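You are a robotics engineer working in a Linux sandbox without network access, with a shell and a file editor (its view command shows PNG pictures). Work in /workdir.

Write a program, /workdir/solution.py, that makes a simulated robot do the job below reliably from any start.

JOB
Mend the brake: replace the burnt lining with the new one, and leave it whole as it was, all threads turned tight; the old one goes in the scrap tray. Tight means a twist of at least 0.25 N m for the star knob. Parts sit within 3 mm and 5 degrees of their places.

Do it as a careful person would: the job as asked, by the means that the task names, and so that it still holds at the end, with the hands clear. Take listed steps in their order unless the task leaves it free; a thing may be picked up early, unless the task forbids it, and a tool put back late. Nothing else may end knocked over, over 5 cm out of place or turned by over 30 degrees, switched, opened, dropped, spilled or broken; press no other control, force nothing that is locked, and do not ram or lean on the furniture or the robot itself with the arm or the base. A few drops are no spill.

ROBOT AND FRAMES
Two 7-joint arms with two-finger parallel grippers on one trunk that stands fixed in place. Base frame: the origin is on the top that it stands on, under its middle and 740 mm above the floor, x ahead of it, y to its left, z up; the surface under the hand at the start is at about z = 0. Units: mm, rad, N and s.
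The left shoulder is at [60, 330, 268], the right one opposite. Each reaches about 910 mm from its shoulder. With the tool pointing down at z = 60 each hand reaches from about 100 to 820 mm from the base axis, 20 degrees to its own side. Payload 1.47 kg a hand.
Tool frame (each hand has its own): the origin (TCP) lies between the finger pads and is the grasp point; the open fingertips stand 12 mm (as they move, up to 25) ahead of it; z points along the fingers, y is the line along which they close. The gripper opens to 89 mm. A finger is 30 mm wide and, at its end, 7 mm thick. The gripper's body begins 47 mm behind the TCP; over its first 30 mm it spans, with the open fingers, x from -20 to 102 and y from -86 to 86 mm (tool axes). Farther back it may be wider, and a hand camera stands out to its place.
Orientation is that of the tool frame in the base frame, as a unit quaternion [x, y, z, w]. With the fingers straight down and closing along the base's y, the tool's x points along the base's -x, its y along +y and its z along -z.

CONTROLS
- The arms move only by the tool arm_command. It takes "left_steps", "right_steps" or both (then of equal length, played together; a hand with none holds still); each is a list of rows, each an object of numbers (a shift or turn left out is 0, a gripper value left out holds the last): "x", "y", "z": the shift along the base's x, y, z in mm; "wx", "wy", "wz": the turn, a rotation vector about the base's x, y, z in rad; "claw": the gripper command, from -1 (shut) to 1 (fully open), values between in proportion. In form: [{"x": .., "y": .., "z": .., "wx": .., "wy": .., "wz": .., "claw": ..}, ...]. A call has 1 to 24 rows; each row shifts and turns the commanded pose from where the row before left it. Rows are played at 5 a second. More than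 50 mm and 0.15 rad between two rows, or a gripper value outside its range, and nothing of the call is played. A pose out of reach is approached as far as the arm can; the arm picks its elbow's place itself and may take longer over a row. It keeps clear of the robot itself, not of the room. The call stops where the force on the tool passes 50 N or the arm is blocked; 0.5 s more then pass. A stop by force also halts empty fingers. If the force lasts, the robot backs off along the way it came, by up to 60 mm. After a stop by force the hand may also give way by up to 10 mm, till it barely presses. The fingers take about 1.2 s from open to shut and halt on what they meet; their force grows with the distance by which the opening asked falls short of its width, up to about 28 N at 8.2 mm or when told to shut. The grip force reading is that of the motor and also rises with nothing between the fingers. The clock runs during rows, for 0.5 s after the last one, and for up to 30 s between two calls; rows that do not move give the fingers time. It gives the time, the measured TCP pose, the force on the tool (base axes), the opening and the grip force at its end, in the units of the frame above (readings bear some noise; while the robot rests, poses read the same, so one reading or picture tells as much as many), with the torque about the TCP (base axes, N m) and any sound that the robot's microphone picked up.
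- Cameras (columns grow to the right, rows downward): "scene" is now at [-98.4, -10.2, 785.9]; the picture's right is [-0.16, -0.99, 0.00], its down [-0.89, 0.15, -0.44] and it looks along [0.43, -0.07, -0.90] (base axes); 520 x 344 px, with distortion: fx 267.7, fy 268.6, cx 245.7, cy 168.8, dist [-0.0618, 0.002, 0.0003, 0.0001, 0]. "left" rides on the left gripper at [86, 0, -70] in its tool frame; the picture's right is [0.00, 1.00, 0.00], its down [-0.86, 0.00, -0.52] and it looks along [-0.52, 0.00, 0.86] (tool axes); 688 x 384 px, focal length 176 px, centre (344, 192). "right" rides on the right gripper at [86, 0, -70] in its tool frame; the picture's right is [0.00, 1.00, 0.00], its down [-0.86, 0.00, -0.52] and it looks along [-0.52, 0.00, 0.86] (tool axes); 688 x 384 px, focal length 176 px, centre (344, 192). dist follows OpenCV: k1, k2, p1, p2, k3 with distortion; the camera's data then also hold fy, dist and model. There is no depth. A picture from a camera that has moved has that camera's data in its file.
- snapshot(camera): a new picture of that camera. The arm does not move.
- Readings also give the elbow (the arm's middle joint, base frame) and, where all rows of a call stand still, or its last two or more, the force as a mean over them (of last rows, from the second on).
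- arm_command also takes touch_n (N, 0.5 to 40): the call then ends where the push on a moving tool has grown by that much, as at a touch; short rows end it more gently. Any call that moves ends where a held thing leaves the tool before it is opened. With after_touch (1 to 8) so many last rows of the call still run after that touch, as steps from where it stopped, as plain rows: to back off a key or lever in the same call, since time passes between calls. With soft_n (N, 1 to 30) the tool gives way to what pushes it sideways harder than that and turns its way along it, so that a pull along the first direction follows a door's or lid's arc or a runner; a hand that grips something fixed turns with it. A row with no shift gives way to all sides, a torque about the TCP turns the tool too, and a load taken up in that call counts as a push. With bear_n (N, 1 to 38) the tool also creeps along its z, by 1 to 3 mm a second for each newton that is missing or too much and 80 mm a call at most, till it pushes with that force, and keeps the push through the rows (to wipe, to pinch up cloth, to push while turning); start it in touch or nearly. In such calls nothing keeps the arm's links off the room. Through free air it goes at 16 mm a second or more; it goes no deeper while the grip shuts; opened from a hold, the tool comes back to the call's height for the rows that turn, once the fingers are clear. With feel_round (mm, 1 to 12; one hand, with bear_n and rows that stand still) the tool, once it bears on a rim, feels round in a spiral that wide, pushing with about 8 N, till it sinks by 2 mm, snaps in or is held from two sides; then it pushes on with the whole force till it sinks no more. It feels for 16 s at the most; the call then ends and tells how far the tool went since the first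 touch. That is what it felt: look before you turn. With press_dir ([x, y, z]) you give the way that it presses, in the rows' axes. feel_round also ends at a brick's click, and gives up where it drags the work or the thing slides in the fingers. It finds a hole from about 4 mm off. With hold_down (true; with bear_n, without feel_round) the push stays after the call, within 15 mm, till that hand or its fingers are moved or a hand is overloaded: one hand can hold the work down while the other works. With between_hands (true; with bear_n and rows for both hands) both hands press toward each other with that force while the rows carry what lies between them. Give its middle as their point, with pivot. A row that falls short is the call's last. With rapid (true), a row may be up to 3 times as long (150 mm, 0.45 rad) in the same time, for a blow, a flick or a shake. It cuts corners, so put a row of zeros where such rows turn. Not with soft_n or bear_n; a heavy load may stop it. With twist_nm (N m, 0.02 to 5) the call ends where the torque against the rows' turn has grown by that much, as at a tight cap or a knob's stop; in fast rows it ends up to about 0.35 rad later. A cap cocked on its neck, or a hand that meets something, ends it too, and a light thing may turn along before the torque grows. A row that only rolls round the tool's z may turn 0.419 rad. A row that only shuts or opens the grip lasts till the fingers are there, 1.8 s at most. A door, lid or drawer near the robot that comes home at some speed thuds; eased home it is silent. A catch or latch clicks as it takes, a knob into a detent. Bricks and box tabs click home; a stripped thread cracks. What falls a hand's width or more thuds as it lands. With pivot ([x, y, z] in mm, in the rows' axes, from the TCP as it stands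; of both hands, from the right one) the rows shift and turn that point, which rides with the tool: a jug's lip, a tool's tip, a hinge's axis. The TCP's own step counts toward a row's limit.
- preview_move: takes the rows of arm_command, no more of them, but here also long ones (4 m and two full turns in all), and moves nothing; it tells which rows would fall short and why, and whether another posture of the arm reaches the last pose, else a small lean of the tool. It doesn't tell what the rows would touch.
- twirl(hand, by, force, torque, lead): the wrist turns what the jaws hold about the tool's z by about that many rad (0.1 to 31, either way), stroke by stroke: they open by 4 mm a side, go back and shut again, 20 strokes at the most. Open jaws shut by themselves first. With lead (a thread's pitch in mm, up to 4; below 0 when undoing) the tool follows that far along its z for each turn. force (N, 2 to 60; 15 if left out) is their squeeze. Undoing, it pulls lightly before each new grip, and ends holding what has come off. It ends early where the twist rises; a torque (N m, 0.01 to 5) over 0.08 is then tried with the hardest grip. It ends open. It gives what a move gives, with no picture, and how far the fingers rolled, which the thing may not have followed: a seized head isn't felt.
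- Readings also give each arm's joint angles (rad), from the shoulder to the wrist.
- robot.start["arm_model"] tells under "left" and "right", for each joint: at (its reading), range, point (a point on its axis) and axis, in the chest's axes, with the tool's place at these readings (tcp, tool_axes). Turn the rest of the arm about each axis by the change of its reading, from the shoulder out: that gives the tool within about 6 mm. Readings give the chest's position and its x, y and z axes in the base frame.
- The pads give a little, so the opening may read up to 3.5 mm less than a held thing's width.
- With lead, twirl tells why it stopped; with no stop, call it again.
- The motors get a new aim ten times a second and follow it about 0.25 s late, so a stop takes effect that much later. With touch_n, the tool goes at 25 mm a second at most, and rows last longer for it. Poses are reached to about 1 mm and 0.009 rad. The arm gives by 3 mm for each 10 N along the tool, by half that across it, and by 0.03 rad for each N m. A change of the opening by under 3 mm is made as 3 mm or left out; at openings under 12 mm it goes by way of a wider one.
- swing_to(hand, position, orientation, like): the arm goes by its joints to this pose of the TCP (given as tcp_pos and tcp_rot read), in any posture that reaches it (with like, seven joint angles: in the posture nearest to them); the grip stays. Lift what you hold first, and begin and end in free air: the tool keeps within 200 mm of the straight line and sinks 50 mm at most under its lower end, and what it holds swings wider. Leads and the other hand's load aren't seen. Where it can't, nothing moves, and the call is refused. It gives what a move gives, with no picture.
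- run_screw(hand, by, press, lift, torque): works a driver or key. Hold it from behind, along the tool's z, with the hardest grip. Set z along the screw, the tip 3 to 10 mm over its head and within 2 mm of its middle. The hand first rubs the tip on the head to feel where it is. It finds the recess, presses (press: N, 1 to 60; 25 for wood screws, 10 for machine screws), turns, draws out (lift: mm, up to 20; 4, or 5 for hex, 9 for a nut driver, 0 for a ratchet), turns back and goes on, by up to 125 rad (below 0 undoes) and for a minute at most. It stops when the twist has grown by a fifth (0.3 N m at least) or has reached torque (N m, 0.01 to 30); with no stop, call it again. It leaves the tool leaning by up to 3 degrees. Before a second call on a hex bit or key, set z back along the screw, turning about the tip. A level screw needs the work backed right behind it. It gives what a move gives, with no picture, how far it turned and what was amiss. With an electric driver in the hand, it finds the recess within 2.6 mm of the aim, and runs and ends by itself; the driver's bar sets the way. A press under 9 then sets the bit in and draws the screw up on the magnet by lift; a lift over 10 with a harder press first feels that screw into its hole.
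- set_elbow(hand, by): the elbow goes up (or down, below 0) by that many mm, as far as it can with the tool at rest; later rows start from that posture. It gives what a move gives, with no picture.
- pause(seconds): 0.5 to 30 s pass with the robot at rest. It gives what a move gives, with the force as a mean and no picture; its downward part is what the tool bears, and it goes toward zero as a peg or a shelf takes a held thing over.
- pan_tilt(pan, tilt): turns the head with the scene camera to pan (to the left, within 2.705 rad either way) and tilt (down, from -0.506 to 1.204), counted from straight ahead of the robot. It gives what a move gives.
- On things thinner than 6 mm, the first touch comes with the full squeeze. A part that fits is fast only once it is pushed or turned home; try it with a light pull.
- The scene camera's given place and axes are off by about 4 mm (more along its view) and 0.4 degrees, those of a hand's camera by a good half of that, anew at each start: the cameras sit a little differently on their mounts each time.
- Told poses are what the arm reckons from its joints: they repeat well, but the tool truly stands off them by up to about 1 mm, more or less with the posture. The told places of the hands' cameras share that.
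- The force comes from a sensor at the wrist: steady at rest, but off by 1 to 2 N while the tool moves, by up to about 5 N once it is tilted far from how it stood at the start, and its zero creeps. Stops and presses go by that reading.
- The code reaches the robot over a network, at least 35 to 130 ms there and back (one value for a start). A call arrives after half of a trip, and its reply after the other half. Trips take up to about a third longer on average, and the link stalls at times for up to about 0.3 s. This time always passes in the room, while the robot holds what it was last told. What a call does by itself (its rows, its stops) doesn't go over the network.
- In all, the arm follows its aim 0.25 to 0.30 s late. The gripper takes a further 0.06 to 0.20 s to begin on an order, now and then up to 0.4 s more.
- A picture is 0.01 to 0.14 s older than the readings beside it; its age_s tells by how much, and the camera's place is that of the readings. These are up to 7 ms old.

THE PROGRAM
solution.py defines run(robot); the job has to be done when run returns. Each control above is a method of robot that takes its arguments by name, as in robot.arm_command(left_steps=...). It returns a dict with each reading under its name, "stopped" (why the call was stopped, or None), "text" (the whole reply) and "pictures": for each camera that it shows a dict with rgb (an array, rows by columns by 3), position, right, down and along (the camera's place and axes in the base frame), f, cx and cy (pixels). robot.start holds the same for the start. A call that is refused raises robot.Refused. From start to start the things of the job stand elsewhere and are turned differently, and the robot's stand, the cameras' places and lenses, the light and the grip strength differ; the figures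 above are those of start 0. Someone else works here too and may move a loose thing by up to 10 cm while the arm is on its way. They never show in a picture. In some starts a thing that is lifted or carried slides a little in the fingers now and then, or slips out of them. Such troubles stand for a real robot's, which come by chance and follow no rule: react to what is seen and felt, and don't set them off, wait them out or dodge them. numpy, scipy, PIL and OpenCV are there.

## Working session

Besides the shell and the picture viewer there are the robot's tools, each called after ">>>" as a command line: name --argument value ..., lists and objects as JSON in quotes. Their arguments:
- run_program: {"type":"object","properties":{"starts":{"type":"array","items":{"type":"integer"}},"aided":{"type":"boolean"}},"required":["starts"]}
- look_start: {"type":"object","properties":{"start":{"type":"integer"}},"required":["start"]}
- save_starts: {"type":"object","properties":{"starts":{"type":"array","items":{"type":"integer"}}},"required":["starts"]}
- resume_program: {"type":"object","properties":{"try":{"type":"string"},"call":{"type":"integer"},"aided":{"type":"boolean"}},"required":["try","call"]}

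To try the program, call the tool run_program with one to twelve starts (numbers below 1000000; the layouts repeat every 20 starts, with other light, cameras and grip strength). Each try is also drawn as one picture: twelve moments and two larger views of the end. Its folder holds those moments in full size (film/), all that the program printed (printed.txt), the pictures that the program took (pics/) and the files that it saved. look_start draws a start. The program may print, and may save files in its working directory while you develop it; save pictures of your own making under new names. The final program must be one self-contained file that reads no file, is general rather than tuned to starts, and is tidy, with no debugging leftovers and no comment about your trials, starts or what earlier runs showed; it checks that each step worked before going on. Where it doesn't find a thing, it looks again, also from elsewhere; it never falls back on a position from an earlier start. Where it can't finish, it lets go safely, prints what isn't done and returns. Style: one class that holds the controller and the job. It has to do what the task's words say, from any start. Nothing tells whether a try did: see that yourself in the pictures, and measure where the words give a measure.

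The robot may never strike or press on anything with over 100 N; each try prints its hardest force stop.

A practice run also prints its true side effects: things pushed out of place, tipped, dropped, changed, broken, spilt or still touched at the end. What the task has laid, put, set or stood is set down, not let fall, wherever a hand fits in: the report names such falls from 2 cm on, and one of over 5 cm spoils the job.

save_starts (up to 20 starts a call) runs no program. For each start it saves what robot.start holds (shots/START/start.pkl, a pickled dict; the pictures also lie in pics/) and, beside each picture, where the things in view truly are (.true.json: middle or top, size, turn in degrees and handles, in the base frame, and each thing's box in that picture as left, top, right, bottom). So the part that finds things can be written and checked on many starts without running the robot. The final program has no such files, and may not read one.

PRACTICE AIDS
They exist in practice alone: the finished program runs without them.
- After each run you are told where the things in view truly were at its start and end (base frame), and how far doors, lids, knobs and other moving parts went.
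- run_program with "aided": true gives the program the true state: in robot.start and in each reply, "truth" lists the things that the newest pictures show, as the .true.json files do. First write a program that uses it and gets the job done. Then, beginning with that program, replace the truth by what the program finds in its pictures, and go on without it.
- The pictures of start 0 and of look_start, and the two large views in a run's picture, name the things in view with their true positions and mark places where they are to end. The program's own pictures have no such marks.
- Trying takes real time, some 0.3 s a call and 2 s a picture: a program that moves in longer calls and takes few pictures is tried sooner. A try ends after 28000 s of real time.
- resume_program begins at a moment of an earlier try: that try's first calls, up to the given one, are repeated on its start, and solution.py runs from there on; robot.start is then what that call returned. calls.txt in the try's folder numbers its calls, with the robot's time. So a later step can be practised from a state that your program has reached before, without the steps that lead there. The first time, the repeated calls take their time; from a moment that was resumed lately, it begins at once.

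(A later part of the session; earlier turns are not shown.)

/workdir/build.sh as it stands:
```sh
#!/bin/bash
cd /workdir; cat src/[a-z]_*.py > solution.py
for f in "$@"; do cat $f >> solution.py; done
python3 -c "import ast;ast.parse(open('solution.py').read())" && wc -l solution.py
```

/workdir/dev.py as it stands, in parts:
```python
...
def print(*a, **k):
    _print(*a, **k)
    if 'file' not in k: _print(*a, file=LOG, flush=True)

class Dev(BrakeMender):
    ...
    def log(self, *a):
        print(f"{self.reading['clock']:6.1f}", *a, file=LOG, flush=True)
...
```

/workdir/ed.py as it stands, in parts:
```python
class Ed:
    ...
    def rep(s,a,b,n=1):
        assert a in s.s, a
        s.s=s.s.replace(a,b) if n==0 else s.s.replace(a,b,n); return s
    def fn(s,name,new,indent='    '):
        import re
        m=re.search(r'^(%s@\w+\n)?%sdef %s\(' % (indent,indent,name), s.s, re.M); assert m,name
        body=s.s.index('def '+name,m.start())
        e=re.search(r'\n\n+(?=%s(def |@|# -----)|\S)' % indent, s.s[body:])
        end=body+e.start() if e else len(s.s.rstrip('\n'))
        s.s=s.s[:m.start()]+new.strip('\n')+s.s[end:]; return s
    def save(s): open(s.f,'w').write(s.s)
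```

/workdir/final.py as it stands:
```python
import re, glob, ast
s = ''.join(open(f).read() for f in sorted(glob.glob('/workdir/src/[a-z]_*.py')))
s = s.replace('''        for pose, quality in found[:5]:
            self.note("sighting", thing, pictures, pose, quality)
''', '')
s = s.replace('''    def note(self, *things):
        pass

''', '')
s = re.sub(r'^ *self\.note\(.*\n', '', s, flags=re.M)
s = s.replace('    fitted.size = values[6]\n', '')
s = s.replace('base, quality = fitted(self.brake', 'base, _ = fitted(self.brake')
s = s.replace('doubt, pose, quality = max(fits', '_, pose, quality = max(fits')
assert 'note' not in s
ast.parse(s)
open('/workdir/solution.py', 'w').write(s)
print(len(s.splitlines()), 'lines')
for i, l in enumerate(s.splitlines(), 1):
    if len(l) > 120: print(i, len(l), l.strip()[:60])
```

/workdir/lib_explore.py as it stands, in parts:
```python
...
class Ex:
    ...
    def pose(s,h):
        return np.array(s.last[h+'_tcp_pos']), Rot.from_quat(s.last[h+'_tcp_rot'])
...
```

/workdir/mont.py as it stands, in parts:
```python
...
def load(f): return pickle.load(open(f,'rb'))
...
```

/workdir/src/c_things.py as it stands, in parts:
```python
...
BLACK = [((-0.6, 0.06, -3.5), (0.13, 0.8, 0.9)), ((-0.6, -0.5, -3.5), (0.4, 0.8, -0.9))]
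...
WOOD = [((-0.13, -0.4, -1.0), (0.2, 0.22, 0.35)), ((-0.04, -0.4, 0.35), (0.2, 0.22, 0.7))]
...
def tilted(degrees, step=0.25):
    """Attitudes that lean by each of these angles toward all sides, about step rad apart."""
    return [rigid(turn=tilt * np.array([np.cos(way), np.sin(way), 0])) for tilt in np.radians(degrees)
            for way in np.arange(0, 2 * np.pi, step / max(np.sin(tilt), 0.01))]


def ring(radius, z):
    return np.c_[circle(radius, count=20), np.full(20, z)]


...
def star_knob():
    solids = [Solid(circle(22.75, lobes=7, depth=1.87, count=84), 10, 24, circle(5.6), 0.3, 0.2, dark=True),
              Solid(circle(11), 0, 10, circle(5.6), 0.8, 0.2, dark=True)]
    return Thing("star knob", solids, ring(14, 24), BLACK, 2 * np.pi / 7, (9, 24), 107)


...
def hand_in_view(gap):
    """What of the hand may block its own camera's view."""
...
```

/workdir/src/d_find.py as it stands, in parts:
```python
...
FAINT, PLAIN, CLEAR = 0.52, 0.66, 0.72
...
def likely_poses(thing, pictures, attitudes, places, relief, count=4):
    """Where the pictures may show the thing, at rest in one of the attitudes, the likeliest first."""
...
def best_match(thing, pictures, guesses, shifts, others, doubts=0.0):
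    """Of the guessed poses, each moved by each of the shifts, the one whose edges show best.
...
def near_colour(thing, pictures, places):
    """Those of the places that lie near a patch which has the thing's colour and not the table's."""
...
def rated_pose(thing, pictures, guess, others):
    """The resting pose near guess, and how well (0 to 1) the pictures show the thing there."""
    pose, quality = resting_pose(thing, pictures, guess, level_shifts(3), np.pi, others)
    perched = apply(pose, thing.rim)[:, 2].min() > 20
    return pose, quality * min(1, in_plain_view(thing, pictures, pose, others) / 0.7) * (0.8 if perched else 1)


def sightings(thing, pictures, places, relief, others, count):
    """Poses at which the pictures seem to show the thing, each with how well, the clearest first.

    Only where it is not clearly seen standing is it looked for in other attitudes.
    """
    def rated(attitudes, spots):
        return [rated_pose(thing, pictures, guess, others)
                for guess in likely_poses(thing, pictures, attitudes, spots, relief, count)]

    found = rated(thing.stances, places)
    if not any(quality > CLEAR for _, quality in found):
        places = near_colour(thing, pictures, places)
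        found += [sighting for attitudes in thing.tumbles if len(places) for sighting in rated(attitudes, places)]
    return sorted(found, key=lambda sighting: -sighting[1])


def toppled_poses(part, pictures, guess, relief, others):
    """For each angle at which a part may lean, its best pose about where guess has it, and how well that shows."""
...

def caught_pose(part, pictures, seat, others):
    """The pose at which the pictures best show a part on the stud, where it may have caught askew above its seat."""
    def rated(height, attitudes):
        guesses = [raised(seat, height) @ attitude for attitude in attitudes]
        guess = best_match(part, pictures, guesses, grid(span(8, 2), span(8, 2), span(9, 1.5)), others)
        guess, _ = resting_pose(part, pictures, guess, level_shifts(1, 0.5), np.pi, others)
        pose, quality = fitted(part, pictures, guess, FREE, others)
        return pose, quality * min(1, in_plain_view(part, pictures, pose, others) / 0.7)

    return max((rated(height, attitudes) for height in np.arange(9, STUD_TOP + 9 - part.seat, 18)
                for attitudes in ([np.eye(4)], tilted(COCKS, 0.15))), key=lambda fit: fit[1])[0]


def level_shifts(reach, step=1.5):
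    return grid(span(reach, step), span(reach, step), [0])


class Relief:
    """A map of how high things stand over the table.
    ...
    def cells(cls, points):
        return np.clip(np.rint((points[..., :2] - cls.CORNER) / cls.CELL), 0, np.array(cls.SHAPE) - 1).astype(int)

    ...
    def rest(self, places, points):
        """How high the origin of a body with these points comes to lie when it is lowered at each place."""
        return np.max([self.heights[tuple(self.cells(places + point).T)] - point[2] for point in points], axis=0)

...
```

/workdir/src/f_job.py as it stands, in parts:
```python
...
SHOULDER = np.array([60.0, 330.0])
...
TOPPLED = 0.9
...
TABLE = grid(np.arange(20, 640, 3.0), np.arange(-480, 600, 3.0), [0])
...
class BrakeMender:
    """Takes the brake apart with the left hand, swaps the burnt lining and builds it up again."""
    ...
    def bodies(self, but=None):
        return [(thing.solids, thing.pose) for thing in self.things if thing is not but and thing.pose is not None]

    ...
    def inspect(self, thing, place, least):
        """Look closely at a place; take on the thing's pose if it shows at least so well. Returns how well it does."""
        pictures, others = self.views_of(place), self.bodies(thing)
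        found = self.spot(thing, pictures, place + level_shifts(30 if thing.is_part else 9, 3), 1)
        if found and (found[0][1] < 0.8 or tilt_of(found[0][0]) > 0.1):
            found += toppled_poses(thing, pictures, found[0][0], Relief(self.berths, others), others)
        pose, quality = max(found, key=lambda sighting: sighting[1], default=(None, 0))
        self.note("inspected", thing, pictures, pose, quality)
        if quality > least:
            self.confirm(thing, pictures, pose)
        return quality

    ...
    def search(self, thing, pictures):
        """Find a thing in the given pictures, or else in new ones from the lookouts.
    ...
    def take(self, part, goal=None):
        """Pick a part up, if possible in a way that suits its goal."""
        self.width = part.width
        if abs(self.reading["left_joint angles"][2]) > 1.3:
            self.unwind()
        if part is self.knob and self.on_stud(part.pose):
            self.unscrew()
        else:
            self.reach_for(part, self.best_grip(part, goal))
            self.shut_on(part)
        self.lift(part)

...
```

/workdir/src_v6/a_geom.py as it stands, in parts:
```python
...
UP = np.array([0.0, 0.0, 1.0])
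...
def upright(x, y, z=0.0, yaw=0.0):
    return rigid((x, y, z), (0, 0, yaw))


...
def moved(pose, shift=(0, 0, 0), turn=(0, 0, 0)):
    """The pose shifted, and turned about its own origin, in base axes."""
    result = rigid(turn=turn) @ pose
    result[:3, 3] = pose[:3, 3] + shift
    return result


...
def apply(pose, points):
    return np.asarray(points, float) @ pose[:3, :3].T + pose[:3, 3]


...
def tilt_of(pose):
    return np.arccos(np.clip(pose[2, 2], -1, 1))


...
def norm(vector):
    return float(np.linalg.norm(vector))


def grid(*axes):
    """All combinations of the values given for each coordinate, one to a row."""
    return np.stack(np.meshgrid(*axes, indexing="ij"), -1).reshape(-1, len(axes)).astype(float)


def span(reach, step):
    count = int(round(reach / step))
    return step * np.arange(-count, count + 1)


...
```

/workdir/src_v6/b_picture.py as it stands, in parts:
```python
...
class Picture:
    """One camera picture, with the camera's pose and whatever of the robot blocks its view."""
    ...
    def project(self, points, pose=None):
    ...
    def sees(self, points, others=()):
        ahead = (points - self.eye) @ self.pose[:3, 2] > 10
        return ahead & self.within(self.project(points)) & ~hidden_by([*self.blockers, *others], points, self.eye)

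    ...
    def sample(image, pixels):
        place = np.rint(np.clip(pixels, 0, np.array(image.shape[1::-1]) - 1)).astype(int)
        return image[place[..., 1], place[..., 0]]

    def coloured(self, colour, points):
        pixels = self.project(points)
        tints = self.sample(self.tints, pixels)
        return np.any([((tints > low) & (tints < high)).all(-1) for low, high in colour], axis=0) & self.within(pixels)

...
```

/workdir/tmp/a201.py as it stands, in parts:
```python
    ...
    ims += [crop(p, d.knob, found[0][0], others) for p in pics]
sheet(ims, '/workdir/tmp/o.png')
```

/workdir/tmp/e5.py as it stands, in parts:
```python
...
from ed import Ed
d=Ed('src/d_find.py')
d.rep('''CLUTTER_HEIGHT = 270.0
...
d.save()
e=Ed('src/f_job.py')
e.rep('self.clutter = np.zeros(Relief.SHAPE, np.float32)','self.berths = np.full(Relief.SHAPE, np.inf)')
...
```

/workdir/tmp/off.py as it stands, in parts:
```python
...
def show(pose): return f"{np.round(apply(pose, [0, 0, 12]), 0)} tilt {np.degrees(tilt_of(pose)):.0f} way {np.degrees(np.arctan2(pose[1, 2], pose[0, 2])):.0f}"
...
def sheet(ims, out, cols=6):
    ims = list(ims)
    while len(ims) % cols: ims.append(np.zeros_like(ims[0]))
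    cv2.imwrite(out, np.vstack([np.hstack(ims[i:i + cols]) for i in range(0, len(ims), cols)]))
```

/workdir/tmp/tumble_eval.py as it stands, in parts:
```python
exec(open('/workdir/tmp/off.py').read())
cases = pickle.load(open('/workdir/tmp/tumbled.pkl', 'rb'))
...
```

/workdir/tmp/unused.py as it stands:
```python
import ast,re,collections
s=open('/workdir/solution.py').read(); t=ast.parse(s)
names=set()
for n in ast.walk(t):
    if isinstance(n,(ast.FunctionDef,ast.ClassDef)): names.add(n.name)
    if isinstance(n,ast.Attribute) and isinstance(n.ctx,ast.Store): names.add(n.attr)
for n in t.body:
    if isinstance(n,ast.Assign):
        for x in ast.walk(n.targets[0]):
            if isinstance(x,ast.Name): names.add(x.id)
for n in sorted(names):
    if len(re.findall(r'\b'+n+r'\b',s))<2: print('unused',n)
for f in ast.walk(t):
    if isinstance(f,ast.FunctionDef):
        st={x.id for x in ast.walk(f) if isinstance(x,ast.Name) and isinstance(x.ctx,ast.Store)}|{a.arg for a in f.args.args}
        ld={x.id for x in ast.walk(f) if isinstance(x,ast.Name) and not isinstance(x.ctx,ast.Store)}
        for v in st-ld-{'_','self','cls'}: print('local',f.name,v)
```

```bash
cd /workdir && cat > tmp/look1.py <<'EOF'
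exec(open('/workdir/tmp/off.py').read())
ims=[]
for run, n in [('077_start94', 60), ('077_start94', 61), ('077_start94', 68), ('077_start94', 69), ('077_start94', 70), ('077_start112', 40), ('077_start112', 41), ('077_start112', 44)]:
    x = pickle.load(open(f'/workdir/runs/{run}/p{n:03d}.pkl', 'rb'))
    p = Picture(x['pic'], x['mount'], [(hand_in_view(x['gap']), x['tool'])]); p.index = n
    t = [t for t in x['truth'] if t['name'] == 'star knob']
    if not t: print(n, 'no truth'); continue
    c = np.array(t[0]['centre']); u, v = p.project(c); half = 45 / ((c - p.eye) @ p.pose[:3, 2]) * p.focal[0]; s = 140 / half
    M = np.array([[s, 0, 140 - s * u], [0, s, 140 - s * v]])
    im = cv2.warpAffine(np.clip(p.rgb, 0, 255).astype(np.uint8)[:, :, ::-1].copy(), M, (280, 280), flags=cv2.INTER_CUBIC)
    cv2.putText(im, f'{run[9:]}/{n}', (3, 15), 0, 0.5, (0, 255, 255)); ims.append(im)
    pts = c + grid(span(8, 8), span(8, 8), [0])
    print(n, c, t[0]['tilt'], round(u), round(v), np.median(p.sample(p.tints, p.project(pts)), 0), p.coloured(BLACK, pts).mean(), p.coloured(WOOD, pts).mean())
sheet(ims, '/workdir/tmp/o.png', 4)
EOF
python3 tmp/look1.py; cat src/b_picture.py | sed -n 1,75p
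```

```text
60 [439. 296.  12.] 180 281 -2 [ 0.01  0.24 -1.99] 0.4444444444444444 0.0
61 [439. 296.  12.] 180 260 213 [-0.03  0.29 -1.97] 1.0 0.0
68 [447. 303.  23.] 90 342 244 [-0.14  0.54 -0.84] 1.0 0.1111111111111111
69 [447. 303.  23.] 90 345 150 [-0.12  0.26 -1.14] 1.0 0.0
70 [447. 303.  23.] 90 333 165 [-0.09  0.3  -1.17] 0.8888888888888888 0.1111111111111111
40 [482. 376.  65.] 17 339 233 [nan nan nan] 0.0 0.0
41 [479. 369.  12.] 0 339 254 [nan nan nan] 0.0 0.0
44 [479. 369.  12.] 0 340 158 [-0.16  0.28 -0.93] 1.0 0.0


# ---------------------------------------------------------------- pictures

class Picture:
    """One camera picture, with the camera's pose and whatever of the robot blocks its view."""

    def __init__(self, data, mount=np.eye(4), blockers=()):
        self.rgb = np.asarray(data["rgb"], np.float32)
        self.told = np.eye(4)
        axes = np.c_[data["right"], data["down"], data["along"]]
        self.told[:3, :3], self.told[:3, 3] = Rotation.from_matrix(axes).as_matrix(), data["position"]
        self.pose = self.told @ mount
        self.focal = np.array([data["f"], data.get("fy", data["f"])])
        self.centre = np.array([data["cx"], data["cy"]]) - 0.5
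        self.dist = np.array(data.get("dist", np.zeros(5)), float)
        self.blockers = list(blockers)
        self.smooth = cv2.GaussianBlur(self.rgb, (0, 0), 0.6)
        self.contrast = np.median(self.rgb) / 14

    @property
    def eye(self):
        return self.pose[:3, 3]

    def project(self, points, pose=None):
        pose = self.pose if pose is None else pose
        own = (np.asarray(points, float) - pose[:3, 3]) @ pose[:3, :3]
        flat = own[..., :2] / np.maximum(own[..., 2:], 1e-3)
        if self.dist.any():
            k1, k2, p1, p2, k3 = self.dist
            x, y = flat[..., 0], flat[..., 1]
            square = np.minimum(x * x + y * y, 3.0)
            radial = 1 + square * (k1 + square * (k2 + square * k3))
            flat = np.stack([x * radial + 2 * p1 * x * y + p2 * (square + 2 * x * x),
                             y * radial + p1 * (square + 2 * y * y) + 2 * p2 * x * y], -1)
        return flat * self.focal + self.centre

    def within(self, pixels, margin=2):
        return ((pixels > margin) & (pixels < np.array(self.rgb.shape[1::-1]) - 1 - margin)).all(-1)

    def colours(self, pixels):
        pixels = np.clip(pixels, -10, 2000).astype(np.float32)
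        return cv2.remap(self.smooth, pixels[..., 0], pixels[..., 1], cv2.INTER_LINEAR,
                         borderMode=cv2.BORDER_REPLICATE)

    def sees(self, points, others=()):
        ahead = (points - self.eye) @ self.pose[:3, 2] > 10
        return ahead & self.within(self.project(points)) & ~hidden_by([*self.blockers, *others], points, self.eye)

    @cached_property
    def tints(self):
        """Each pixel's red, blue (both against green) and brightness, as logarithms against the table's."""
        table = grid(np.arange(140, 460, 12), np.arange(-300, 330, 12), [0])
        logs = np.log(self.smooth + 4)
        logs = logs - np.median(self.sample(logs, self.project(table[self.sees(table)])), axis=0)
        return np.dstack([logs[..., 0] - logs[..., 1], logs[..., 2] - logs[..., 1], logs.mean(2)])

    @staticmethod
    def sample(image, pixels):
        place = np.rint(np.clip(pixels, 0, np.array(image.shape[1::-1]) - 1)).astype(int)
        return image[place[..., 1], place[..., 0]]

    def coloured(self, colour, points):
        pixels = self.project(points)
        tints = self.sample(self.tints, pixels)
        return np.any([((tints > low) & (tints < high)).all(-1) for low, high in colour], axis=0) & self.within(pixels)

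    @cached_property
    def edge_maps(self):
        """How clearly (0 to 1) an edge passes near each pixel, for eight directions of its normal."""
        across, down = (cv2.Sobel(self.smooth, cv2.CV_32F, *order) / (8 * self.contrast) for order in ((1, 0), (0, 1)))
        slopes = [np.linalg.norm(across * np.cos(angle) + down * np.sin(angle), axis=2)
                  for angle in np.arange(8, dtype=np.float32) * np.float32(np.pi / 8)]
        clear = [np.maximum(slopes[i] - 1.3 * slopes[(i + 4) % 8], 0) for i in range(8)]
        return np.dstack([cv2.GaussianBlur(each / (each + 1.0), (0, 0), 0.7) for each in clear])
numpy/_core/fromnumeric.py:3860: RuntimeWarning: Mean of empty slice.
  return _methods._mean(a, axis=axis, dtype=dtype,
numpy/_core/_methods.py:136: RuntimeWarning: invalid value encountered in divide
  ret = um.true_divide(
```

View /workdir/tmp/o.png

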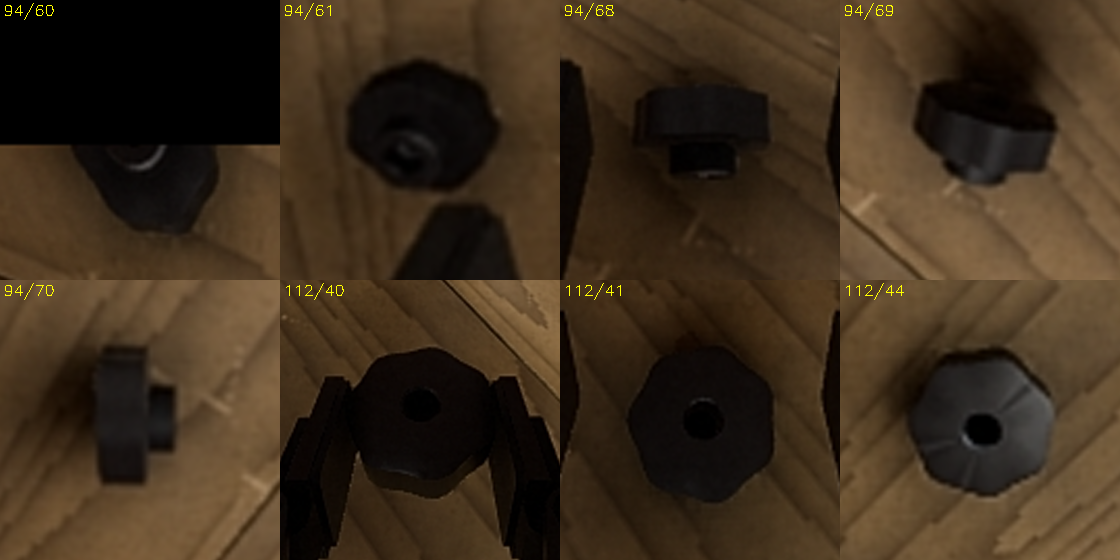

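```bash
cd /workdir && cat > tmp/look2.py <<'EOF'
exec(open('/workdir/tmp/off.py').read())
run='077_start94'
ds=[pickle.load(open(f'/workdir/runs/{run}/p{n:03d}.pkl','rb')) for n in (69,70)]
pics=[Picture(x['pic'], x['mount'], [(hand_in_view(x['gap']), x['tool'])]) for x in ds]
class R: start = dict(left_tcp_pos=[0, 0, 0], left_tcp_rot=[0, 1, 0, 0])
d=BrakeMender(R); d.stack[0].name='burnt lining'
for t in d.things: t.pose=ds[1]['poses'][t.name]
c=np.load(f'/workdir/runs/{run}/clutter.npy').astype(np.uint8)
d.berths = ndimage.distance_transform_edt(1 - c, 2) - ndimage.distance_transform_edt(c, 2)
print('berth', d.berths[tuple(Relief.cells(np.array([447.,303])))])
thing=d.knob; others=d.bodies(thing); relief=Relief(d.berths,others)
places=TABLE[d.berths[tuple(Relief.cells(TABLE).T)]>0]
pl=near_colour(thing,pics,places); print(len(pl), np.linalg.norm(pl-[447,303,0],axis=1).min())
for att in thing.tumbles:
    for g in likely_poses(thing,pics,att,pl,relief,4):
        pose,q=rated_pose(thing,pics,g,others); print(show(g),'->',show(pose),round(q,2))
    print()
for lean in thing.leans: pass
g=upright(447,303)
for pose,q in toppled_poses(thing,pics,g,relief,others): print(show(pose),round(q,2))
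EOF
python3 tmp/look2.py; grep -c . runs/077_start94/log.txt; cut -c1-150 runs/077_start94/log.txt | awk '/703.9 SEARCH/{f=1} f' | grep "4[0-9][0-9]\.[0-9]* *[23][0-9][0-9]\." | head
```

```text
berth 167.20047846821492
9356 1.0
[143. 286.  16.] tilt 38 way 143 -> [140. 283.  16.] tilt 34 way 142 0.28
[389.  90.  22.] tilt 52 way -177 -> [390.  91.  21.] tilt 54 way 177 0.23
[136. 320.  16.] tilt 38 way 166 -> [140. 315.  15.] tilt 38 way 173 0.41
[146. 365.  16.] tilt 38 way -148 -> [147. 366.  16.] tilt 38 way -143 0.29

[317. 130.  22.] tilt 70 way -90 -> [313. 126.  23.] tilt 65 way -90 0.35
[545. 116.  43.] tilt 90 way 10 -> [546. 117.  43.] tilt 89 way 8 0.3
[512. -64.  68.] tilt 90 way 10 -> [508. -68.  68.] tilt 90 way 10 0.0
[518. -31.  64.] tilt 90 way 10 -> [517. -28.  64.] tilt 90 way 8 0.03

[574. 182.  58.] tilt 109 way 46 -> [572. 185.  59.] tilt 108 way 42 0.31
[293. 103.  38.] tilt 130 way 3 -> [293. 100.  38.] tilt 132 way -0 0.36
[520. -42.  78.] tilt 109 way 16 -> [524. -39.  78.] tilt 109 way 16 0.0
[511. -78.  61.] tilt 109 way 1 -> [510. -77.  61.] tilt 109 way 1 0.0

[318. -18.  22.] tilt 150 way 82 -> [315. -16.  22.] tilt 151 way 79 0.08
[301. 101.  34.] tilt 150 way 25 -> [301. 101.  34.] tilt 151 way 25 0.28
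[266.  78.  76.] tilt 150 way -4 -> [268.  77.  75.] tilt 152 way -9 0.27
[125. 321.  22.] tilt 150 way -4 -> [123. 325.  23.] tilt 147 way -4 0.65

[453. 307.  14.] tilt 11 way 25 0.34
[455. 305.  17.] tilt 23 way 69 0.33
[452. 304.  16.] tilt 38 way 60 0.35
[451. 308.  20.] tilt 52 way -1 0.39
[448. 304.  20.] tilt 72 way 19 0.43
[448. 303.  22.] tilt 88 way 32 0.68
[455. 306.  24.] tilt 113 way -157 0.42
[448. 303.  24.] tilt 131 way 29 0.34
[458. 309.  22.] tilt 150 way -159 0.35
[453. 310.  18.] tilt 161 way 61 0.26
[448. 303.  12.] tilt 180 way 47 0.2
240
```

```bash
cd /workdir && python3 - <<'EOF'
from ed import Ed
e = Ed('src/b_picture.py')
e.rep('''        logs = np.log(self.smooth + 4)
        logs = logs - np.median(self.sample(logs, self.project(table[self.sees(table)])), axis=0)
''', '''        logs, pixels = np.log(self.smooth + 4), self.project(table[self.sees(table)])
        logs = logs - np.median(self.sample(logs, pixels) if len(pixels) > 20 else logs.reshape(-1, 3), axis=0)
''')
e.save()
e = Ed('src/d_find.py')
e.fn('toppled_poses', '''
def lone_patches(part, pictures, places, count):
    """The places at which the pictures best show a patch of the part's colour with bare table all round."""
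    def share(picture, colour, points):
        return np.mean([picture.coloured(colour, places + point) for point in points[::2]], axis=0)

    views = [picture.sees(places + 12 * UP) for picture in pictures]
    scores = sum(seen * share(picture, part.colour, ring(12, 12)) * share(picture, WOOD, ring(40, 12))
                 for picture, seen in zip(pictures, views)) / np.maximum(sum(views), 1)
    for _ in range(count):
        if scores.max() > 0.45:
            near = np.linalg.norm(places - places[scores.argmax()], axis=1) < part.width
            yield places[near & (scores > 0.85 * scores.max())].mean(0)
            scores[near] = 0


def toppled_pose(part, pictures, place, relief, others):
    """The pose at which the pictures best show a part that lies any way up about that place, and how well."""
    def rated(lean):
        guesses = []
        for attitude in tilted([lean], 0.2):
            spot = (place - apply(attitude, part.height / 2 * UP)) * [1, 1, 0]
            guesses.append(moved(attitude, spot + relief.rest(spot[None], apply(attitude, part.rim)) * UP))
        return rated_pose(part, pictures, best_match(part, pictures, guesses, level_shifts(9), others), others)

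    return max(map(rated, part.leans), key=lambda sighting: sighting[1])
''', indent='')
e.rep('''    if not any(quality > CLEAR for _, quality in found):
        places = near_colour(thing, pictures, places)
        found += [sighting for attitudes in thing.tumbles if len(places) for sighting in rated(attitudes, places)]
''', '''    if thing.is_part and not any(quality > CLEAR for _, quality in found):
        places = near_colour(thing, pictures, places)
        found += [sighting for attitudes in thing.tumbles if len(places) for sighting in rated(attitudes, places)]
        found += [toppled_pose(thing, pictures, place, relief, others)
                  for place in lone_patches(thing, pictures, places[relief.rest(places, np.zeros((1, 3))) == 0], count)]
''')
e.rep('if scores.max() > 0.45:', 'if scores.max(initial=0) > 0.45:')
e.save()
s=open('src/d_find.py').read()
a=s.index('def sightings'); b=s.index('def lone_patches'); c=s.index('def caught_pose')
open('src/d_find.py','w').write(s[:a]+s[b:c]+s[a:b]+s[c:])
e = Ed('src/f_job.py')
e.rep('''        if found and (found[0][1] < 0.8 or tilt_of(found[0][0]) > 0.1):
            found += toppled_poses(thing, pictures, found[0][0], Relief(self.berths, others), others)
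''', '''        if found and thing.is_part and (found[0][1] < 0.8 or tilt_of(found[0][0]) > 0.1):
            middle = apply(found[0][0], thing.height / 2 * UP)
            found.append(toppled_pose(thing, pictures, middle, Relief(self.berths, others), others))
''')
e.rep('''        if abs(self.reading["left_joint angles"][2]) > 1.3:
''', '''        if abs(self.reading["left_joint angles"][2]) > (0.5 if tilt_of(part.pose) > TOPPLED else 1.3):
''')
e.save()
EOF
cat > tmp/search_eval.py <<'EOF'
exec(open('/workdir/tmp/off.py').read())
import re
class R: start = dict(left_tcp_pos=[0, 0, 0], left_tcp_rot=[0, 1, 0, 0])
cases = []
for f in sorted(glob.glob('/workdir/runs/07[5-7]_start*/log.txt')):
    L = open(f).read().split('\n')
    for a, b in zip(L, L[1:]):
        m = re.search(r'sighting ([a-z ]+) \[([\d, ]+)\]', b)
        if 'SEARCH' in a and m and m.group(1) in ('star knob', 'spring plate'):
            cases.append((f[:-8], m.group(1), [int(n) for n in m.group(2).split(',')]))
part = int(sys.argv[1]); ranks = []
for run, name, ns in cases[part::2]:
    ds = [pickle.load(open(f'{run}/p{n:03d}.pkl', 'rb')) for n in ns]
    t = [t for x in ds for t in x['truth'] or [] if t['name'] == name]
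    if not t or t[-1]['centre'][2] < 0 or t[-1]['tilt'] < 5: continue
    t = t[-1]
    pics = [Picture(x['pic'], x['mount'], [(hand_in_view(x['gap']), x['tool'])]) for x in ds]
    d = BrakeMender(R); d.stack[0].name = 'burnt lining'
    for x in d.things: x.pose = ds[-1]['poses'].get(x.name, ds[-1]['poses'].get('lower lining'))
    c = np.load(f'{run}/clutter.npy').astype(np.uint8)
    d.berths = ndimage.distance_transform_edt(1 - c, 2) - ndimage.distance_transform_edt(c, 2)
    thing = [x for x in d.things if x.name == name][0]; thing.pose = None
    relief = Relief(d.berths, d.bodies(thing))
    places = TABLE[d.berths[tuple(Relief.cells(TABLE).T)] > 0]
    places = places[np.linalg.norm(places[:, :2] - SHOULDER, axis=1) > 95]
    places = near_colour(thing, pics, places)
    blobs = list(lone_patches(thing, pics, places[relief.rest(places, np.zeros((1, 3))) == 0], 4))
    offs = [round(norm(b[:2] - t['centre'][:2])) for b in blobs]
    print(run[14:], ns, name[:4], t['centre'], t['tilt'], offs, end='; ' if offs and offs[0] < 7 and len(offs) == 1 and 0 else '\n') if not (offs and offs[0] < 7) else None
    ranks.append((bool(offs) and offs[0] < 7, len(offs)))
print(np.sum(ranks, 0), len(ranks))
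EOF
export OMP_NUM_THREADS=1 OPENBLAS_NUM_THREADS=1; time (python3 tmp/search_eval.py 0 > tmp/t0.txt 2>&1 & python3 tmp/search_eval.py 1 > tmp/t1.txt 2>&1; wait); cat tmp/t0.txt tmp/t1.txt
```

```text
075_start109 [27, 28] spri [295.0, 7.0, 16.0] 180 [263, 465, 3, 225]
075_start112 [53, 54] spri [242.0, -108.0, 20.0] 109 [14, 338]
076_start109 [30, 31] star [314.0, -23.0, 16.0] 37 [456, 4, 231, 275]
076_start109 [87, 88] star [338.0, -53.0, 23.0] 90 [434, 4, 265, 305]
076_start112 [18, 19] star [403.0, 245.0, 12.0] 180 [440, 3, 347, 427]
076_start112 [32, 33] star [413.0, 244.0, 12.0] 180 [447, 351, 323, 5]
076_start112 [59, 60] star [418.0, 297.0, 12.0] 180 [483, 341, 5, 471]
076_start112 [75, 76] star [409.0, 185.0, 12.0] 180 [412, 1, 388, 327]
076_start83 [23, 24] star [448.0, 346.0, 12.0] 180 [509, 2, 236, 186]
076_start94 [41, 42] star [418.0, -187.0, 12.0] 180 [383, 1, 415, 401]
077_start112 [18, 19] star [405.0, 242.0, 12.0] 180 [440, 353, 3, 425]
077_start112 [53, 54] star [397.0, 248.0, 12.0] 180 [435, 2, 345, 370]
077_start201 [71, 72] star [353.0, -36.0, 12.0] 180 [219, 120, 219, 162]
077_start83 [18, 19] star [417.0, 308.0, 12.0] 180 [492, 1, 77, 361]
077_start83 [32, 33] star [348.0, 129.0, 12.0] 180 [203, 8, 321, 237]
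077_start83 [78, 79] star [371.0, 315.0, 23.0] 90 [432, 3, 489, 286]
077_start83 [96, 97] star [480.0, 259.0, 12.0] 180 [100, 497, 127, 288]
077_start94 [18, 19] star [518.0, 192.0, 12.0] 180 [509, 376, 3, 522]
077_start94 [34, 35] star [423.0, 244.0, 12.0] 180 [443, 2, 375, 345]
077_start94 [60, 61] star [439.0, 296.0, 12.0] 180 [483, 418, 4, 277]
[ 10 114] 30
076_start109 [18, 19] star [352.0, -167.0, 12.0] 180 [328, 6, 379, 344]
076_start109 [39, 40] star [433.0, -184.0, 12.0] 180 [429, 2, 356, 426]
076_start109 [57, 58] star [411.0, -150.0, 12.0] 180 [370, 3, 384, 392]
076_start109 [73, 74] star [363.0, -256.0, 16.0] 37 [467, 8, 401, 250]
076_start112 [37, 38] star [428.0, 243.0, 12.0] 180 [435, 1, 443, 471]
076_start83 [39, 40] star [354.0, 101.0, 12.0] 180 [201, 327, 8, 94]
076_start83 [125, 126] star [336.0, 293.0, 23.0] 90 [9, 277, 395, 241]
076_start83 [147, 148] star [394.0, 339.0, 12.0] 180 [487, 1, 355, 422]
076_start94 [18, 19] star [337.0, -165.0, 12.0] 180 [354, 333, 149, 333]
077_start112 [26, 27] star [485.0, 373.0, 12.0] 180 [11, 571, 597, 479]
077_start112 [67, 68] star [322.0, 239.0, 12.0] 180 [367, 1, 353, 331]
077_start201 [18, 19] star [264.0, -111.0, 23.0] 90 [122, 14, 59, 172]
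077_start201 [63, 64] star [274.0, -96.0, 16.0] 37 [147, 6, 179, 76]
077_start83 [91, 92] star [481.0, 259.0, 12.0] 180 [10, 505, 109, 441]
077_start94 [45, 46] star [463.0, 179.0, 12.0] 180 [451, 344, 4, 382]
077_start94 [69, 70] star [447.0, 303.0, 23.0] 90 [7, 285, 393, 304]
[ 14 119] 30
real	0m14.465s
user	0m26.703s
sys	0m0.379s
```

```bash
cd /workdir && sed -i 's/^    offs = \[round.*/    offs = [round(norm(b[:2] - t["centre"][:2])) for b in blobs]; false += [np.round(b[:2], -1).astype(int).tolist() for b, o in zip(blobs, offs) if o > 20]/; s/^part = int(sys.argv\[1\]); ranks = \[\]/part = int(sys.argv[1]); ranks = []; false = []/; s/offs\[0\] < 7/offs[0] < 10/g' tmp/search_eval.py && echo "print(sorted(false))" >> tmp/search_eval.py && python3 tmp/search_eval.py 0 | tail -1
```

```text
[[20, 40], [30, -40], [30, -30], [30, 0], [30, 30], [30, 40], [40, -30], [40, -20], [40, 0], [40, 0], [40, 0], [40, 0], [40, 0], [40, 0], [40, 20], [40, 30], [40, 30], [40, 30], [40, 30], [40, 30], [50, 0], [50, 0], [50, 10], [50, 10], [50, 10], [50, 10], [50, 20], [50, 30], [70, -380], [90, -120], [110, 420], [110, 430], [110, 430], [110, 430], [110, 440], [110, 440], [110, 500], [110, 500], [120, -100], [140, 10], [140, 120], [150, -10], [150, -10], [150, 70], [150, 70], [150, 80], [160, -120], [160, 270], [200, -70], [200, -60], [200, 180], [200, 180], [200, 180], [200, 180], [220, -470], [220, -470], [230, -450], [230, 190], [240, -160], [240, -70], [240, 150], [240, 190], [240, 240], [250, -230], [250, -90], [250, -80], [250, -80], [250, 160], [260, -60], [290, -440], [330, 270], [330, 290], [340, 230], [340, 250], [340, 270], [350, 200], [380, -20], [410, 570], [440, 160], [440, 160], [460, 320], [470, 370], [470, 390], [480, 360], [520, -270], [530, 550]]
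```

```bash
cd /workdir && python3 - <<'EOF'
from ed import Ed
e = Ed('src/d_find.py')
e.fn('lone_patches', '''
def lone_patches(part, pictures, places, count):
    """The places at which the pictures best show a patch of the part's colour with bare table all round."""
    def score(picture):
        inner, outer = (places + ring(radius, 12)[::2, None] for radius in (12, 38))
        patch = picture.coloured(part.colour, inner) & ~picture.coloured(WOOD, inner)
        return patch.mean(0) * picture.coloured(WOOD, outer).mean(0) ** 2

    views = [picture.sees(places + 12 * UP) for picture in pictures]
    scores = sum(seen * score(picture) for picture, seen in zip(pictures, views)) / np.maximum(sum(views), 1)
    for _ in range(count):
        if scores.max(initial=0) > 0.35:
            near = np.linalg.norm(places - places[scores.argmax()], axis=1) < part.width
            yield places[near & (scores > 0.85 * scores.max())].mean(0)
            scores[near] = 0
''', indent='')
e.save()
EOF
export OMP_NUM_THREADS=1 OPENBLAS_NUM_THREADS=1; (python3 tmp/search_eval.py 0 > tmp/t0.txt 2>&1 & python3 tmp/search_eval.py 1 > tmp/t1.txt 2>&1; wait); cat tmp/t0.txt tmp/t1.txt
```

```text
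075_start112 [53, 54] spri [242.0, -108.0, 20.0] 109 [15, 344]
076_start83 [23, 24] star [448.0, 346.0, 12.0] 180 [499, 1, 257, 229]
076_start94 [41, 42] star [418.0, -187.0, 12.0] 180 [382, 2, 370, 305]
077_start201 [71, 72] star [353.0, -36.0, 12.0] 180 [217, 10, 237, 228]
077_start83 [32, 33] star [348.0, 129.0, 12.0] 180 [10, 416, 315, 153]
077_start83 [96, 97] star [480.0, 259.0, 12.0] 180 [100, 499, 363, 108]
077_start94 [18, 19] star [518.0, 192.0, 12.0] 180 [371, 4, 497]
077_start94 [34, 35] star [423.0, 244.0, 12.0] 180 [356, 6, 434]
077_start94 [60, 61] star [439.0, 296.0, 12.0] 180 [408, 13, 473]
[ 21 108] 30
[[30, -40], [30, -40], [40, 0], [50, 0], [50, 0], [50, 0], [50, 0], [50, 0], [50, 10], [50, 10], [50, 10], [50, 10], [50, 20], [50, 20], [50, 20], [50, 20], [50, 30], [50, 30], [50, 30], [50, 30], [60, 0], [60, 40], [90, -370], [100, 440], [100, 440], [100, 440], [100, 450], [110, -70], [110, 430], [110, 500], [120, -120], [120, -40], [120, 400], [120, 420], [130, -120], [130, -100], [140, -60], [140, 120], [140, 120], [140, 120], [140, 120], [160, -20], [200, -70], [200, -70], [200, -70], [200, 180], [200, 180], [200, 180], [230, -450], [230, -440], [230, 200], [240, -460], [240, -440], [240, -430], [240, -400], [240, -400], [240, 150], [240, 190], [240, 230], [240, 240], [240, 240], [240, 240], [240, 240], [240, 370], [250, -70], [250, -70], [250, -70], [250, 160], [260, -400], [300, -450], [370, 210], [410, 560], [430, 160], [470, 380], [480, 360], [520, -270], [520, -250], [520, -250], [580, 570]]
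076_start109 [18, 19] star [352.0, -167.0, 12.0] 180 [380, 4, 349, 321]
076_start109 [39, 40] star [433.0, -184.0, 12.0] 180 [426, 3, 430, 342]
076_start109 [57, 58] star [411.0, -150.0, 12.0] 180 [388, 3, 401, 349]
076_start109 [73, 74] star [363.0, -256.0, 16.0] 37 [10, 466, 402, 222]
076_start112 [37, 38] star [428.0, 243.0, 12.0] 180 [434, 1, 435, 346]
076_start83 [39, 40] star [354.0, 101.0, 12.0] 180 [14, 312, 177, 233]
077_start112 [26, 27] star [485.0, 373.0, 12.0] 180 [10, 474, 385, 563]
077_start201 [18, 19] star [264.0, -111.0, 23.0] 90 [264, 4, 248, 319]
077_start94 [45, 46] star [463.0, 179.0, 12.0] 180 [324, 8, 438, 387]
[ 21 114] 30
[[20, -40], [30, -40], [30, -40], [30, -40], [30, -20], [50, 0], [50, 0], [50, 0], [50, 0], [50, 0], [50, 10], [50, 10], [50, 10], [50, 10], [50, 20], [50, 20], [50, 20], [50, 20], [50, 20], [50, 20], [50, 20], [50, 30], [50, 30], [50, 30], [100, -370], [100, -120], [100, -110], [100, -100], [110, -310], [110, 430], [110, 500], [110, 510], [110, 510], [110, 560], [120, 400], [130, -70], [140, -460], [140, 120], [140, 130], [150, -110], [150, 40], [160, -20], [160, -20], [160, -10], [180, 270], [200, -70], [200, 40], [200, 180], [200, 180], [200, 190], [210, 100], [220, -460], [230, -450], [230, -450], [230, -430], [230, 190], [230, 190], [230, 200], [240, -470], [240, -440], [240, -440], [240, 200], [240, 230], [240, 230], [240, 230], [240, 230], [240, 240], [240, 240], [240, 240], [240, 240], [240, 370], [250, -400], [250, -70], [250, 150], [250, 150], [260, 160], [300, -50], [310, -190], [330, 200], [410, 560], [420, 160], [430, 160], [460, 340], [520, -250]]
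```

```bash
cd /workdir && python3 - <<'EOF'
from ed import Ed
e = Ed('src/d_find.py')
e.rep('''        found += [toppled_pose(thing, pictures, place, relief, others)
                  for place in lone_patches(thing, pictures, places[relief.rest(places, np.zeros((1, 3))) == 0], count)]
''', '''        patches = lone_patches(thing, pictures, places[relief.rest(places, np.zeros((1, 3))) == 0], min(count, 2))
        found += [toppled_pose(thing, pictures, place, relief, others) for place in patches]
''')
e.save()
EOF
./build.sh dev.py dev2.py; export OMP_NUM_THREADS=1 OPENBLAS_NUM_THREADS=1; time (python3 tmp/tumble_eval.py 1 0 > tmp/t0.txt 2>&1 & python3 tmp/tumble_eval.py 1 1 > tmp/t1.txt 2>&1; wait); cat tmp/t0.txt tmp/t1.txt
```

```text
1771 solution.py
56 035_start72/p080 burnt lining [255.0, -130.0, 17.0] 144 -> True [ 245. -125.   24.] tilt 36 way 67 0.72
right 43 of 44 q pct [0.73 0.82 0.88 0.92] time 11.652586609613639 13.478954301999998
55 035_start72/p075 burnt lining [255.0, -130.0, 17.0] 144 -> True [ 246. -125.   24.] tilt 36 way 66 0.71
57 036_start77/p023 spring plate [384.0, -34.0, 20.0] 109 -> True [383. -32.  21.] tilt 107 way -58 0.61
79 045_start83/p016 star knob [294.0, 221.0, 23.0] 90 -> True [294. 222.  24.] tilt 103 way -128 0.56
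right 41 of 44 q pct [0.72 0.85 0.9  0.93] time 11.816874758704545 13.648240008000002
real	8m47.037s
user	17m16.401s
sys	0m1.056s
```

>>> run_program --starts '[94,112,105,98]' --aided true

```text
start 94: the program ran to its end; ended at 924 s after 503 calls; force stops 0; side effects: none; picture: runs/078_start94/film.png
truly, at the start (base frame, mm): lining middle [171.0, 241.0, 6.0], turned 21.0 degrees; brake disc middle [310.0, 50.0, 58.0], turned -90.0 degrees; lining middle [322.0, 50.0, 69.0], turned -90.0 degrees; spring plate middle [310.0, 50.0, 91.0], turned -90.0 degrees; star knob middle [310.0, 50.0, 119.0], turned -90.0 degrees; burnt lining middle [322.0, 50.0, 46.0], turned -90.0 degrees; scrap top [315.0, -266.0, 4.0], turned -111.0 degrees; brake leaflet middle [602.0, -58.0, 133.0], turned -104.0 degrees; scrap tray middle [315.0, -266.0, 13.0], turned -111.0 degrees
truly, at the end (base frame, mm): lining middle [171.0, 241.0, 6.0], turned 21.0 degrees; brake disc middle [310.0, 50.0, 58.0], turned -90.0 degrees; lining middle [322.0, 50.0, 70.0], turned -90.0 degrees; spring plate middle [310.0, 50.0, 91.0], turned -90.0 degrees; star knob middle [351.0, -135.0, 12.0], turned -7.0 degrees; burnt lining middle [322.0, 50.0, 46.0], turned -90.0 degrees; scrap top [313.0, -273.0, 4.0], turned -112.0 degrees; scrap tray middle [313.0, -273.0, 13.0], turned -112.0 degrees; brake leaflet middle [602.0, -58.0, 133.0], turned -104.0 degrees
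DROP star knob [309.7 -82.1 149.7] [([375.0, -167.0, 12.0], 180)]
  found [ 376.81 -166.65   24.01] 180
Trying again: the star knob is not where it was put.
  righted [ 355.18 -126.02   -0.01] [([354.0, -126.0, 12.0], 0)]
DROP star knob [309.4 -82.  150.4] [([394.0, -164.0, 12.0], 180)]
  found [ 395.36 -163.63   23.99] 180
Trying again: the star knob is not where it was put.
  righted [ 352.77 -124.99   -0.  ] [([352.0, -125.0, 12.0], 0)]
DROP star knob [310.2 -82.3 150.2] [([427.0, -181.0, 12.0], 180)]
  found [ 428.26 -181.4    24.01] 180
Trying again: the star knob is not where it was put.
  righted [ 353.37 -126.91   -0.01] [([352.0, -127.0, 12.0], 0)]
DROP star knob [310.1 -82.  149.7] [([412.0, -149.0, 12.0], 0)]
  found [ 413.57 -149.15   -0.01] 0
DROP star knob [310.1 -82.6 150.5] [([355.0, -187.0, 12.0], 180)]
  found [ 356.09 -187.28   24.85] 178
Trying again: the star knob is not where it was put.
Trying again: the fingers missed the star knob.
  righted [ 352.41 -135.22   -0.01] [([351.0, -135.0, 12.0], 0)]
pictures 90 cpu 303

start 112: the program ran to its end; ended at 990 s after 506 calls; force stops 0; side effects: none; picture: runs/078_start112/film.png
truly, at the start (base frame, mm): lining middle [209.0, 369.0, 6.0], turned -63.0 degrees; brake disc middle [260.0, 50.0, 58.0], turned -90.0 degrees; lining middle [272.0, 50.0, 69.0], turned -90.0 degrees; spring plate middle [260.0, 50.0, 91.0], turned -90.0 degrees; star knob middle [260.0, 50.0, 119.0], turned -90.0 degrees; burnt lining middle [272.0, 50.0, 46.0], turned -90.0 degrees; scrap top [224.0, -209.0, 4.0], turned -113.0 degrees; brake leaflet middle [541.0, -54.0, 133.0], turned -90.0 degrees
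truly, at the end (base frame, mm): lining middle [209.0, 369.0, 6.0], turned -63.0 degrees; brake disc middle [260.0, 50.0, 58.0], turned -90.0 degrees; lining middle [272.0, 50.0, 70.0], turned -90.0 degrees; spring plate middle [260.0, 50.0, 91.0], turned -90.0 degrees; star knob middle [396.0, 270.0, 12.0], turned 82.0 degrees; burnt lining middle [272.0, 50.0, 46.0], turned -90.0 degrees; scrap top [224.0, -209.0, 4.0], turned -113.0 degrees; brake leaflet middle [541.0, -54.0, 133.0], turned -90.0 degrees; wrapped toilet roll middle [692.0, 580.0, 49.0], turned -5.0 degrees
DROP star knob [286.  182.1 149.3] [([403.0, 242.0, 12.0], 180)]
  found [403.13 241.69  24.  ] 180
Trying again: the star knob is not where it was put.
  righted [389.09 271.93  -0.01] [([389.0, 273.0, 12.0], 0)]
DROP star knob [285.7 182.7 149.9] [([452.0, 272.0, 12.0], 180)]
  found [452.24 270.82  24.  ] 180
Trying again: the star knob is not where it was put.
  righted [444.51 279.48  -0.01] [([445.0, 280.0, 12.0], 0)]
DROP star knob [286.4 182.2 149.7] [([146.0, 54.0, 12.0], 0)]
  found [145.15  53.15  -0.01] 0
DROP star knob [285.2 182.1 150.1] [([439.0, 372.0, 12.0], 180)]
  found [438.61 371.21  24.  ] 180
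Trying again: the star knob is not where it was put.
  righted [433.37 369.39  -0.01] [([433.0, 370.0, 12.0], 0)]
DROP star knob [286.  182.3 150.6] [([408.0, 254.0, 12.0], 180)]
  found [408.36 254.63  24.01] 180
Trying again: the star knob is not where it was put.
  righted [395.65 268.64  -0.02] [([396.0, 270.0, 12.0], 0)]
pictures 89 cpu 299

start 105: the program ran to its end; ended at 981 s after 516 calls; force stops 0; side effects: none; picture: runs/078_start105/film.png
truly, at the start (base frame, mm): lining middle [181.0, 319.0, 6.0], turned -133.0 degrees; brake disc middle [310.0, 100.0, 58.0], turned -90.0 degrees; lining middle [322.0, 100.0, 69.0], turned -90.0 degrees; spring plate middle [310.0, 100.0, 91.0], turned -90.0 degrees; star knob middle [310.0, 100.0, 119.0], turned -90.0 degrees; burnt lining middle [322.0, 100.0, 46.0], turned -90.0 degrees; scrap top [230.0, -153.0, 4.0], turned -104.0 degrees; scrap tray middle [230.0, -153.0, 13.0], turned -104.0 degrees; brake leaflet middle [645.0, 89.0, 133.0], turned -79.0 degrees
truly, at the end (base frame, mm): lining middle [181.0, 319.0, 6.0], turned -133.0 degrees; brake disc middle [310.0, 100.0, 58.0], turned -90.0 degrees; lining middle [322.0, 100.0, 70.0], turned -90.0 degrees; spring plate middle [310.0, 100.0, 91.0], turned -90.0 degrees; star knob middle [409.0, 341.0, 12.0], turned 171.0 degrees; burnt lining middle [322.0, 100.0, 46.0], turned -90.0 degrees; scrap top [230.0, -153.0, 4.0], turned -104.0 degrees; brake leaflet middle [645.0, 89.0, 133.0], turned -79.0 degrees
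DROP star knob [311.2 233.1 150.3] [([374.0, 332.0, 12.0], 180)]
  found [374.84 332.47  24.  ] 180
Trying again: the star knob is not where it was put.
  righted [376.86 325.42  -0.  ] [([376.0, 325.0, 12.0], 0)]
DROP star knob [311.5 231.5 149.8] [([350.0, 188.0, 12.0], 180)]
  found [351.23 187.35  24.  ] 180
Trying again: the star knob is not where it was put.
  righted [356.42 238.83  -0.  ] [([355.0, 239.0, 12.0], 0)]
DROP star knob [311.  232.3 150. ] [([325.0, 213.0, 12.0], 180)]
  found [325.76 212.97  24.  ] 180
Trying again: the fingers missed the star knob.
Trying again: the star knob is not where it was put.
  righted [394.28 230.69  -0.01] [([393.0, 231.0, 12.0], 0)]
DROP star knob [311.3 233.  150.3] [([472.0, 326.0, 12.0], 0)]
  found [472.61 326.81  -0.01] 0
DROP star knob [311.1 231.9 150.2] [([432.0, 321.0, 12.0], 180)]
  found [432.74 321.34  24.  ] 180
Trying again: the star knob is not where it was put.
  righted [409.86 340.53   0.  ] [([409.0, 341.0, 12.0], 0)]
pictures 93 cpu 299

start 98: the program ran to its end; ended at 2045 s after 848 calls; force stops 0; side effects: none; picture: runs/078_start98/film.png
truly, at the start (base frame, mm): lining middle [200.0, 266.0, 6.0], turned 8.0 degrees; brake disc middle [310.0, 150.0, 58.0], turned -90.0 degrees; lining middle [322.0, 150.0, 69.0], turned -90.0 degrees; spring plate middle [310.0, 150.0, 91.0], turned -90.0 degrees; star knob middle [310.0, 150.0, 119.0], turned -90.0 degrees; burnt lining middle [322.0, 150.0, 46.0], turned -90.0 degrees; scrap top [366.0, -163.0, 4.0], turned -127.0 degrees; brake leaflet middle [582.0, 214.0, 133.0], turned -75.0 degrees; scrap tray middle [366.0, -163.0, 13.0], turned -127.0 degrees
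truly, at the end (base frame, mm): lining middle [200.0, 266.0, 6.0], turned 8.0 degrees; brake disc middle [310.0, 150.0, 58.0], turned -90.0 degrees; lining middle [322.0, 150.0, 70.0], turned -90.0 degrees; spring plate middle [310.0, 150.0, 91.0], turned -90.0 degrees; star knob middle [299.0, -121.0, 23.0], turned 92.0 degrees; burnt lining middle [322.0, 150.0, 46.0], turned -90.0 degrees; scrap top [370.0, -169.0, 4.0], turned -130.0 degrees; scrap tray middle [370.0, -169.0, 13.0], turned -130.0 degrees; brake leaflet middle [582.0, 214.0, 133.0], turned -75.0 degrees
DROP star knob [310.4  18.4 150. ] [([359.0, 60.0, 12.0], 180)]
  found [358.88  59.53  24.01] 180
Trying again: the star knob is not where it was put.
  righted [353.04  16.66  -0.01] [([353.0, 17.0, 12.0], 0)]
DROP star knob [310.7  18.8 150.3] [([319.0, -65.0, 12.0], 180)]
  found [319.13 -65.56  24.  ] 180
Trying again: the star knob is not where it was.
  righted [283.13 -37.93  -0.02] [([283.0, -38.0, 12.0], 0)]
DROP star knob [310.1  18.6 150.4] [([395.0, -55.0, 12.0], 180)]
  found [394.61 -55.15  24.  ] 180
  righted [309.22  18.24   0.  ] [([309.0, 18.0, 12.0], 0)]
DROP star knob [310.8  18.3 150.2] [([299.0, -121.0, 23.0], 90)]
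  found [ 311.44 -120.63   21.92] 90
Trying again: there is no room for the hand at the star knob.
Trying again: there is no room for the hand at the star knob.
Trying again: there is no room for the hand at the star knob.
Trying again: there is no room for the hand at the star knob.
Trying again: there is no room for the hand at the star knob.
Trying again: there is no room for the hand at the star knob.
Trying again: there is no room for the hand at the star knob.
Trying again: there is no room for the hand at the star knob.
Trying again: there is no room for the hand at the star knob.
Trying again: there is no room for the hand at the star knob.
Trying again: there is no room for the hand at the star knob.
Trying again: there is no room for the hand at the star knob.
Trying again: there is no room for the hand at the star knob.
Trying again: there is no room for the hand at the star knob.
Trying again: there is no room for the hand at the star knob.
Trying again: there is no room for the hand at the star knob.
Trying again: there is no room for the hand at the star knob.
Trying again: there is no room for the hand at the star knob.
Trying again: there is no room for the hand at the star knob.
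Trying again: there is no room for the hand at the star knob.
Traceback (most recent call last):
  File "solution.py", line 1761, in run
    d.bring(part, d.park, d.is_parked)
    ~~~~~~~^^^^^^^^^^^^^^^^^^^^^^^^^^^
  File "solution.py", line 1589, in bring
    raise Hopeless(f"the {part.name} could not be put in its place")
<run_path>.Hopeless: the star knob could not be put in its place

pictures 179 cpu 1193
```

```bash
cd /workdir && python3 final.py && python3 tmp/unused.py && cp solution.py final_079.py && ./build.sh dev.py
```

```text
1628 lines
1721 solution.py
```

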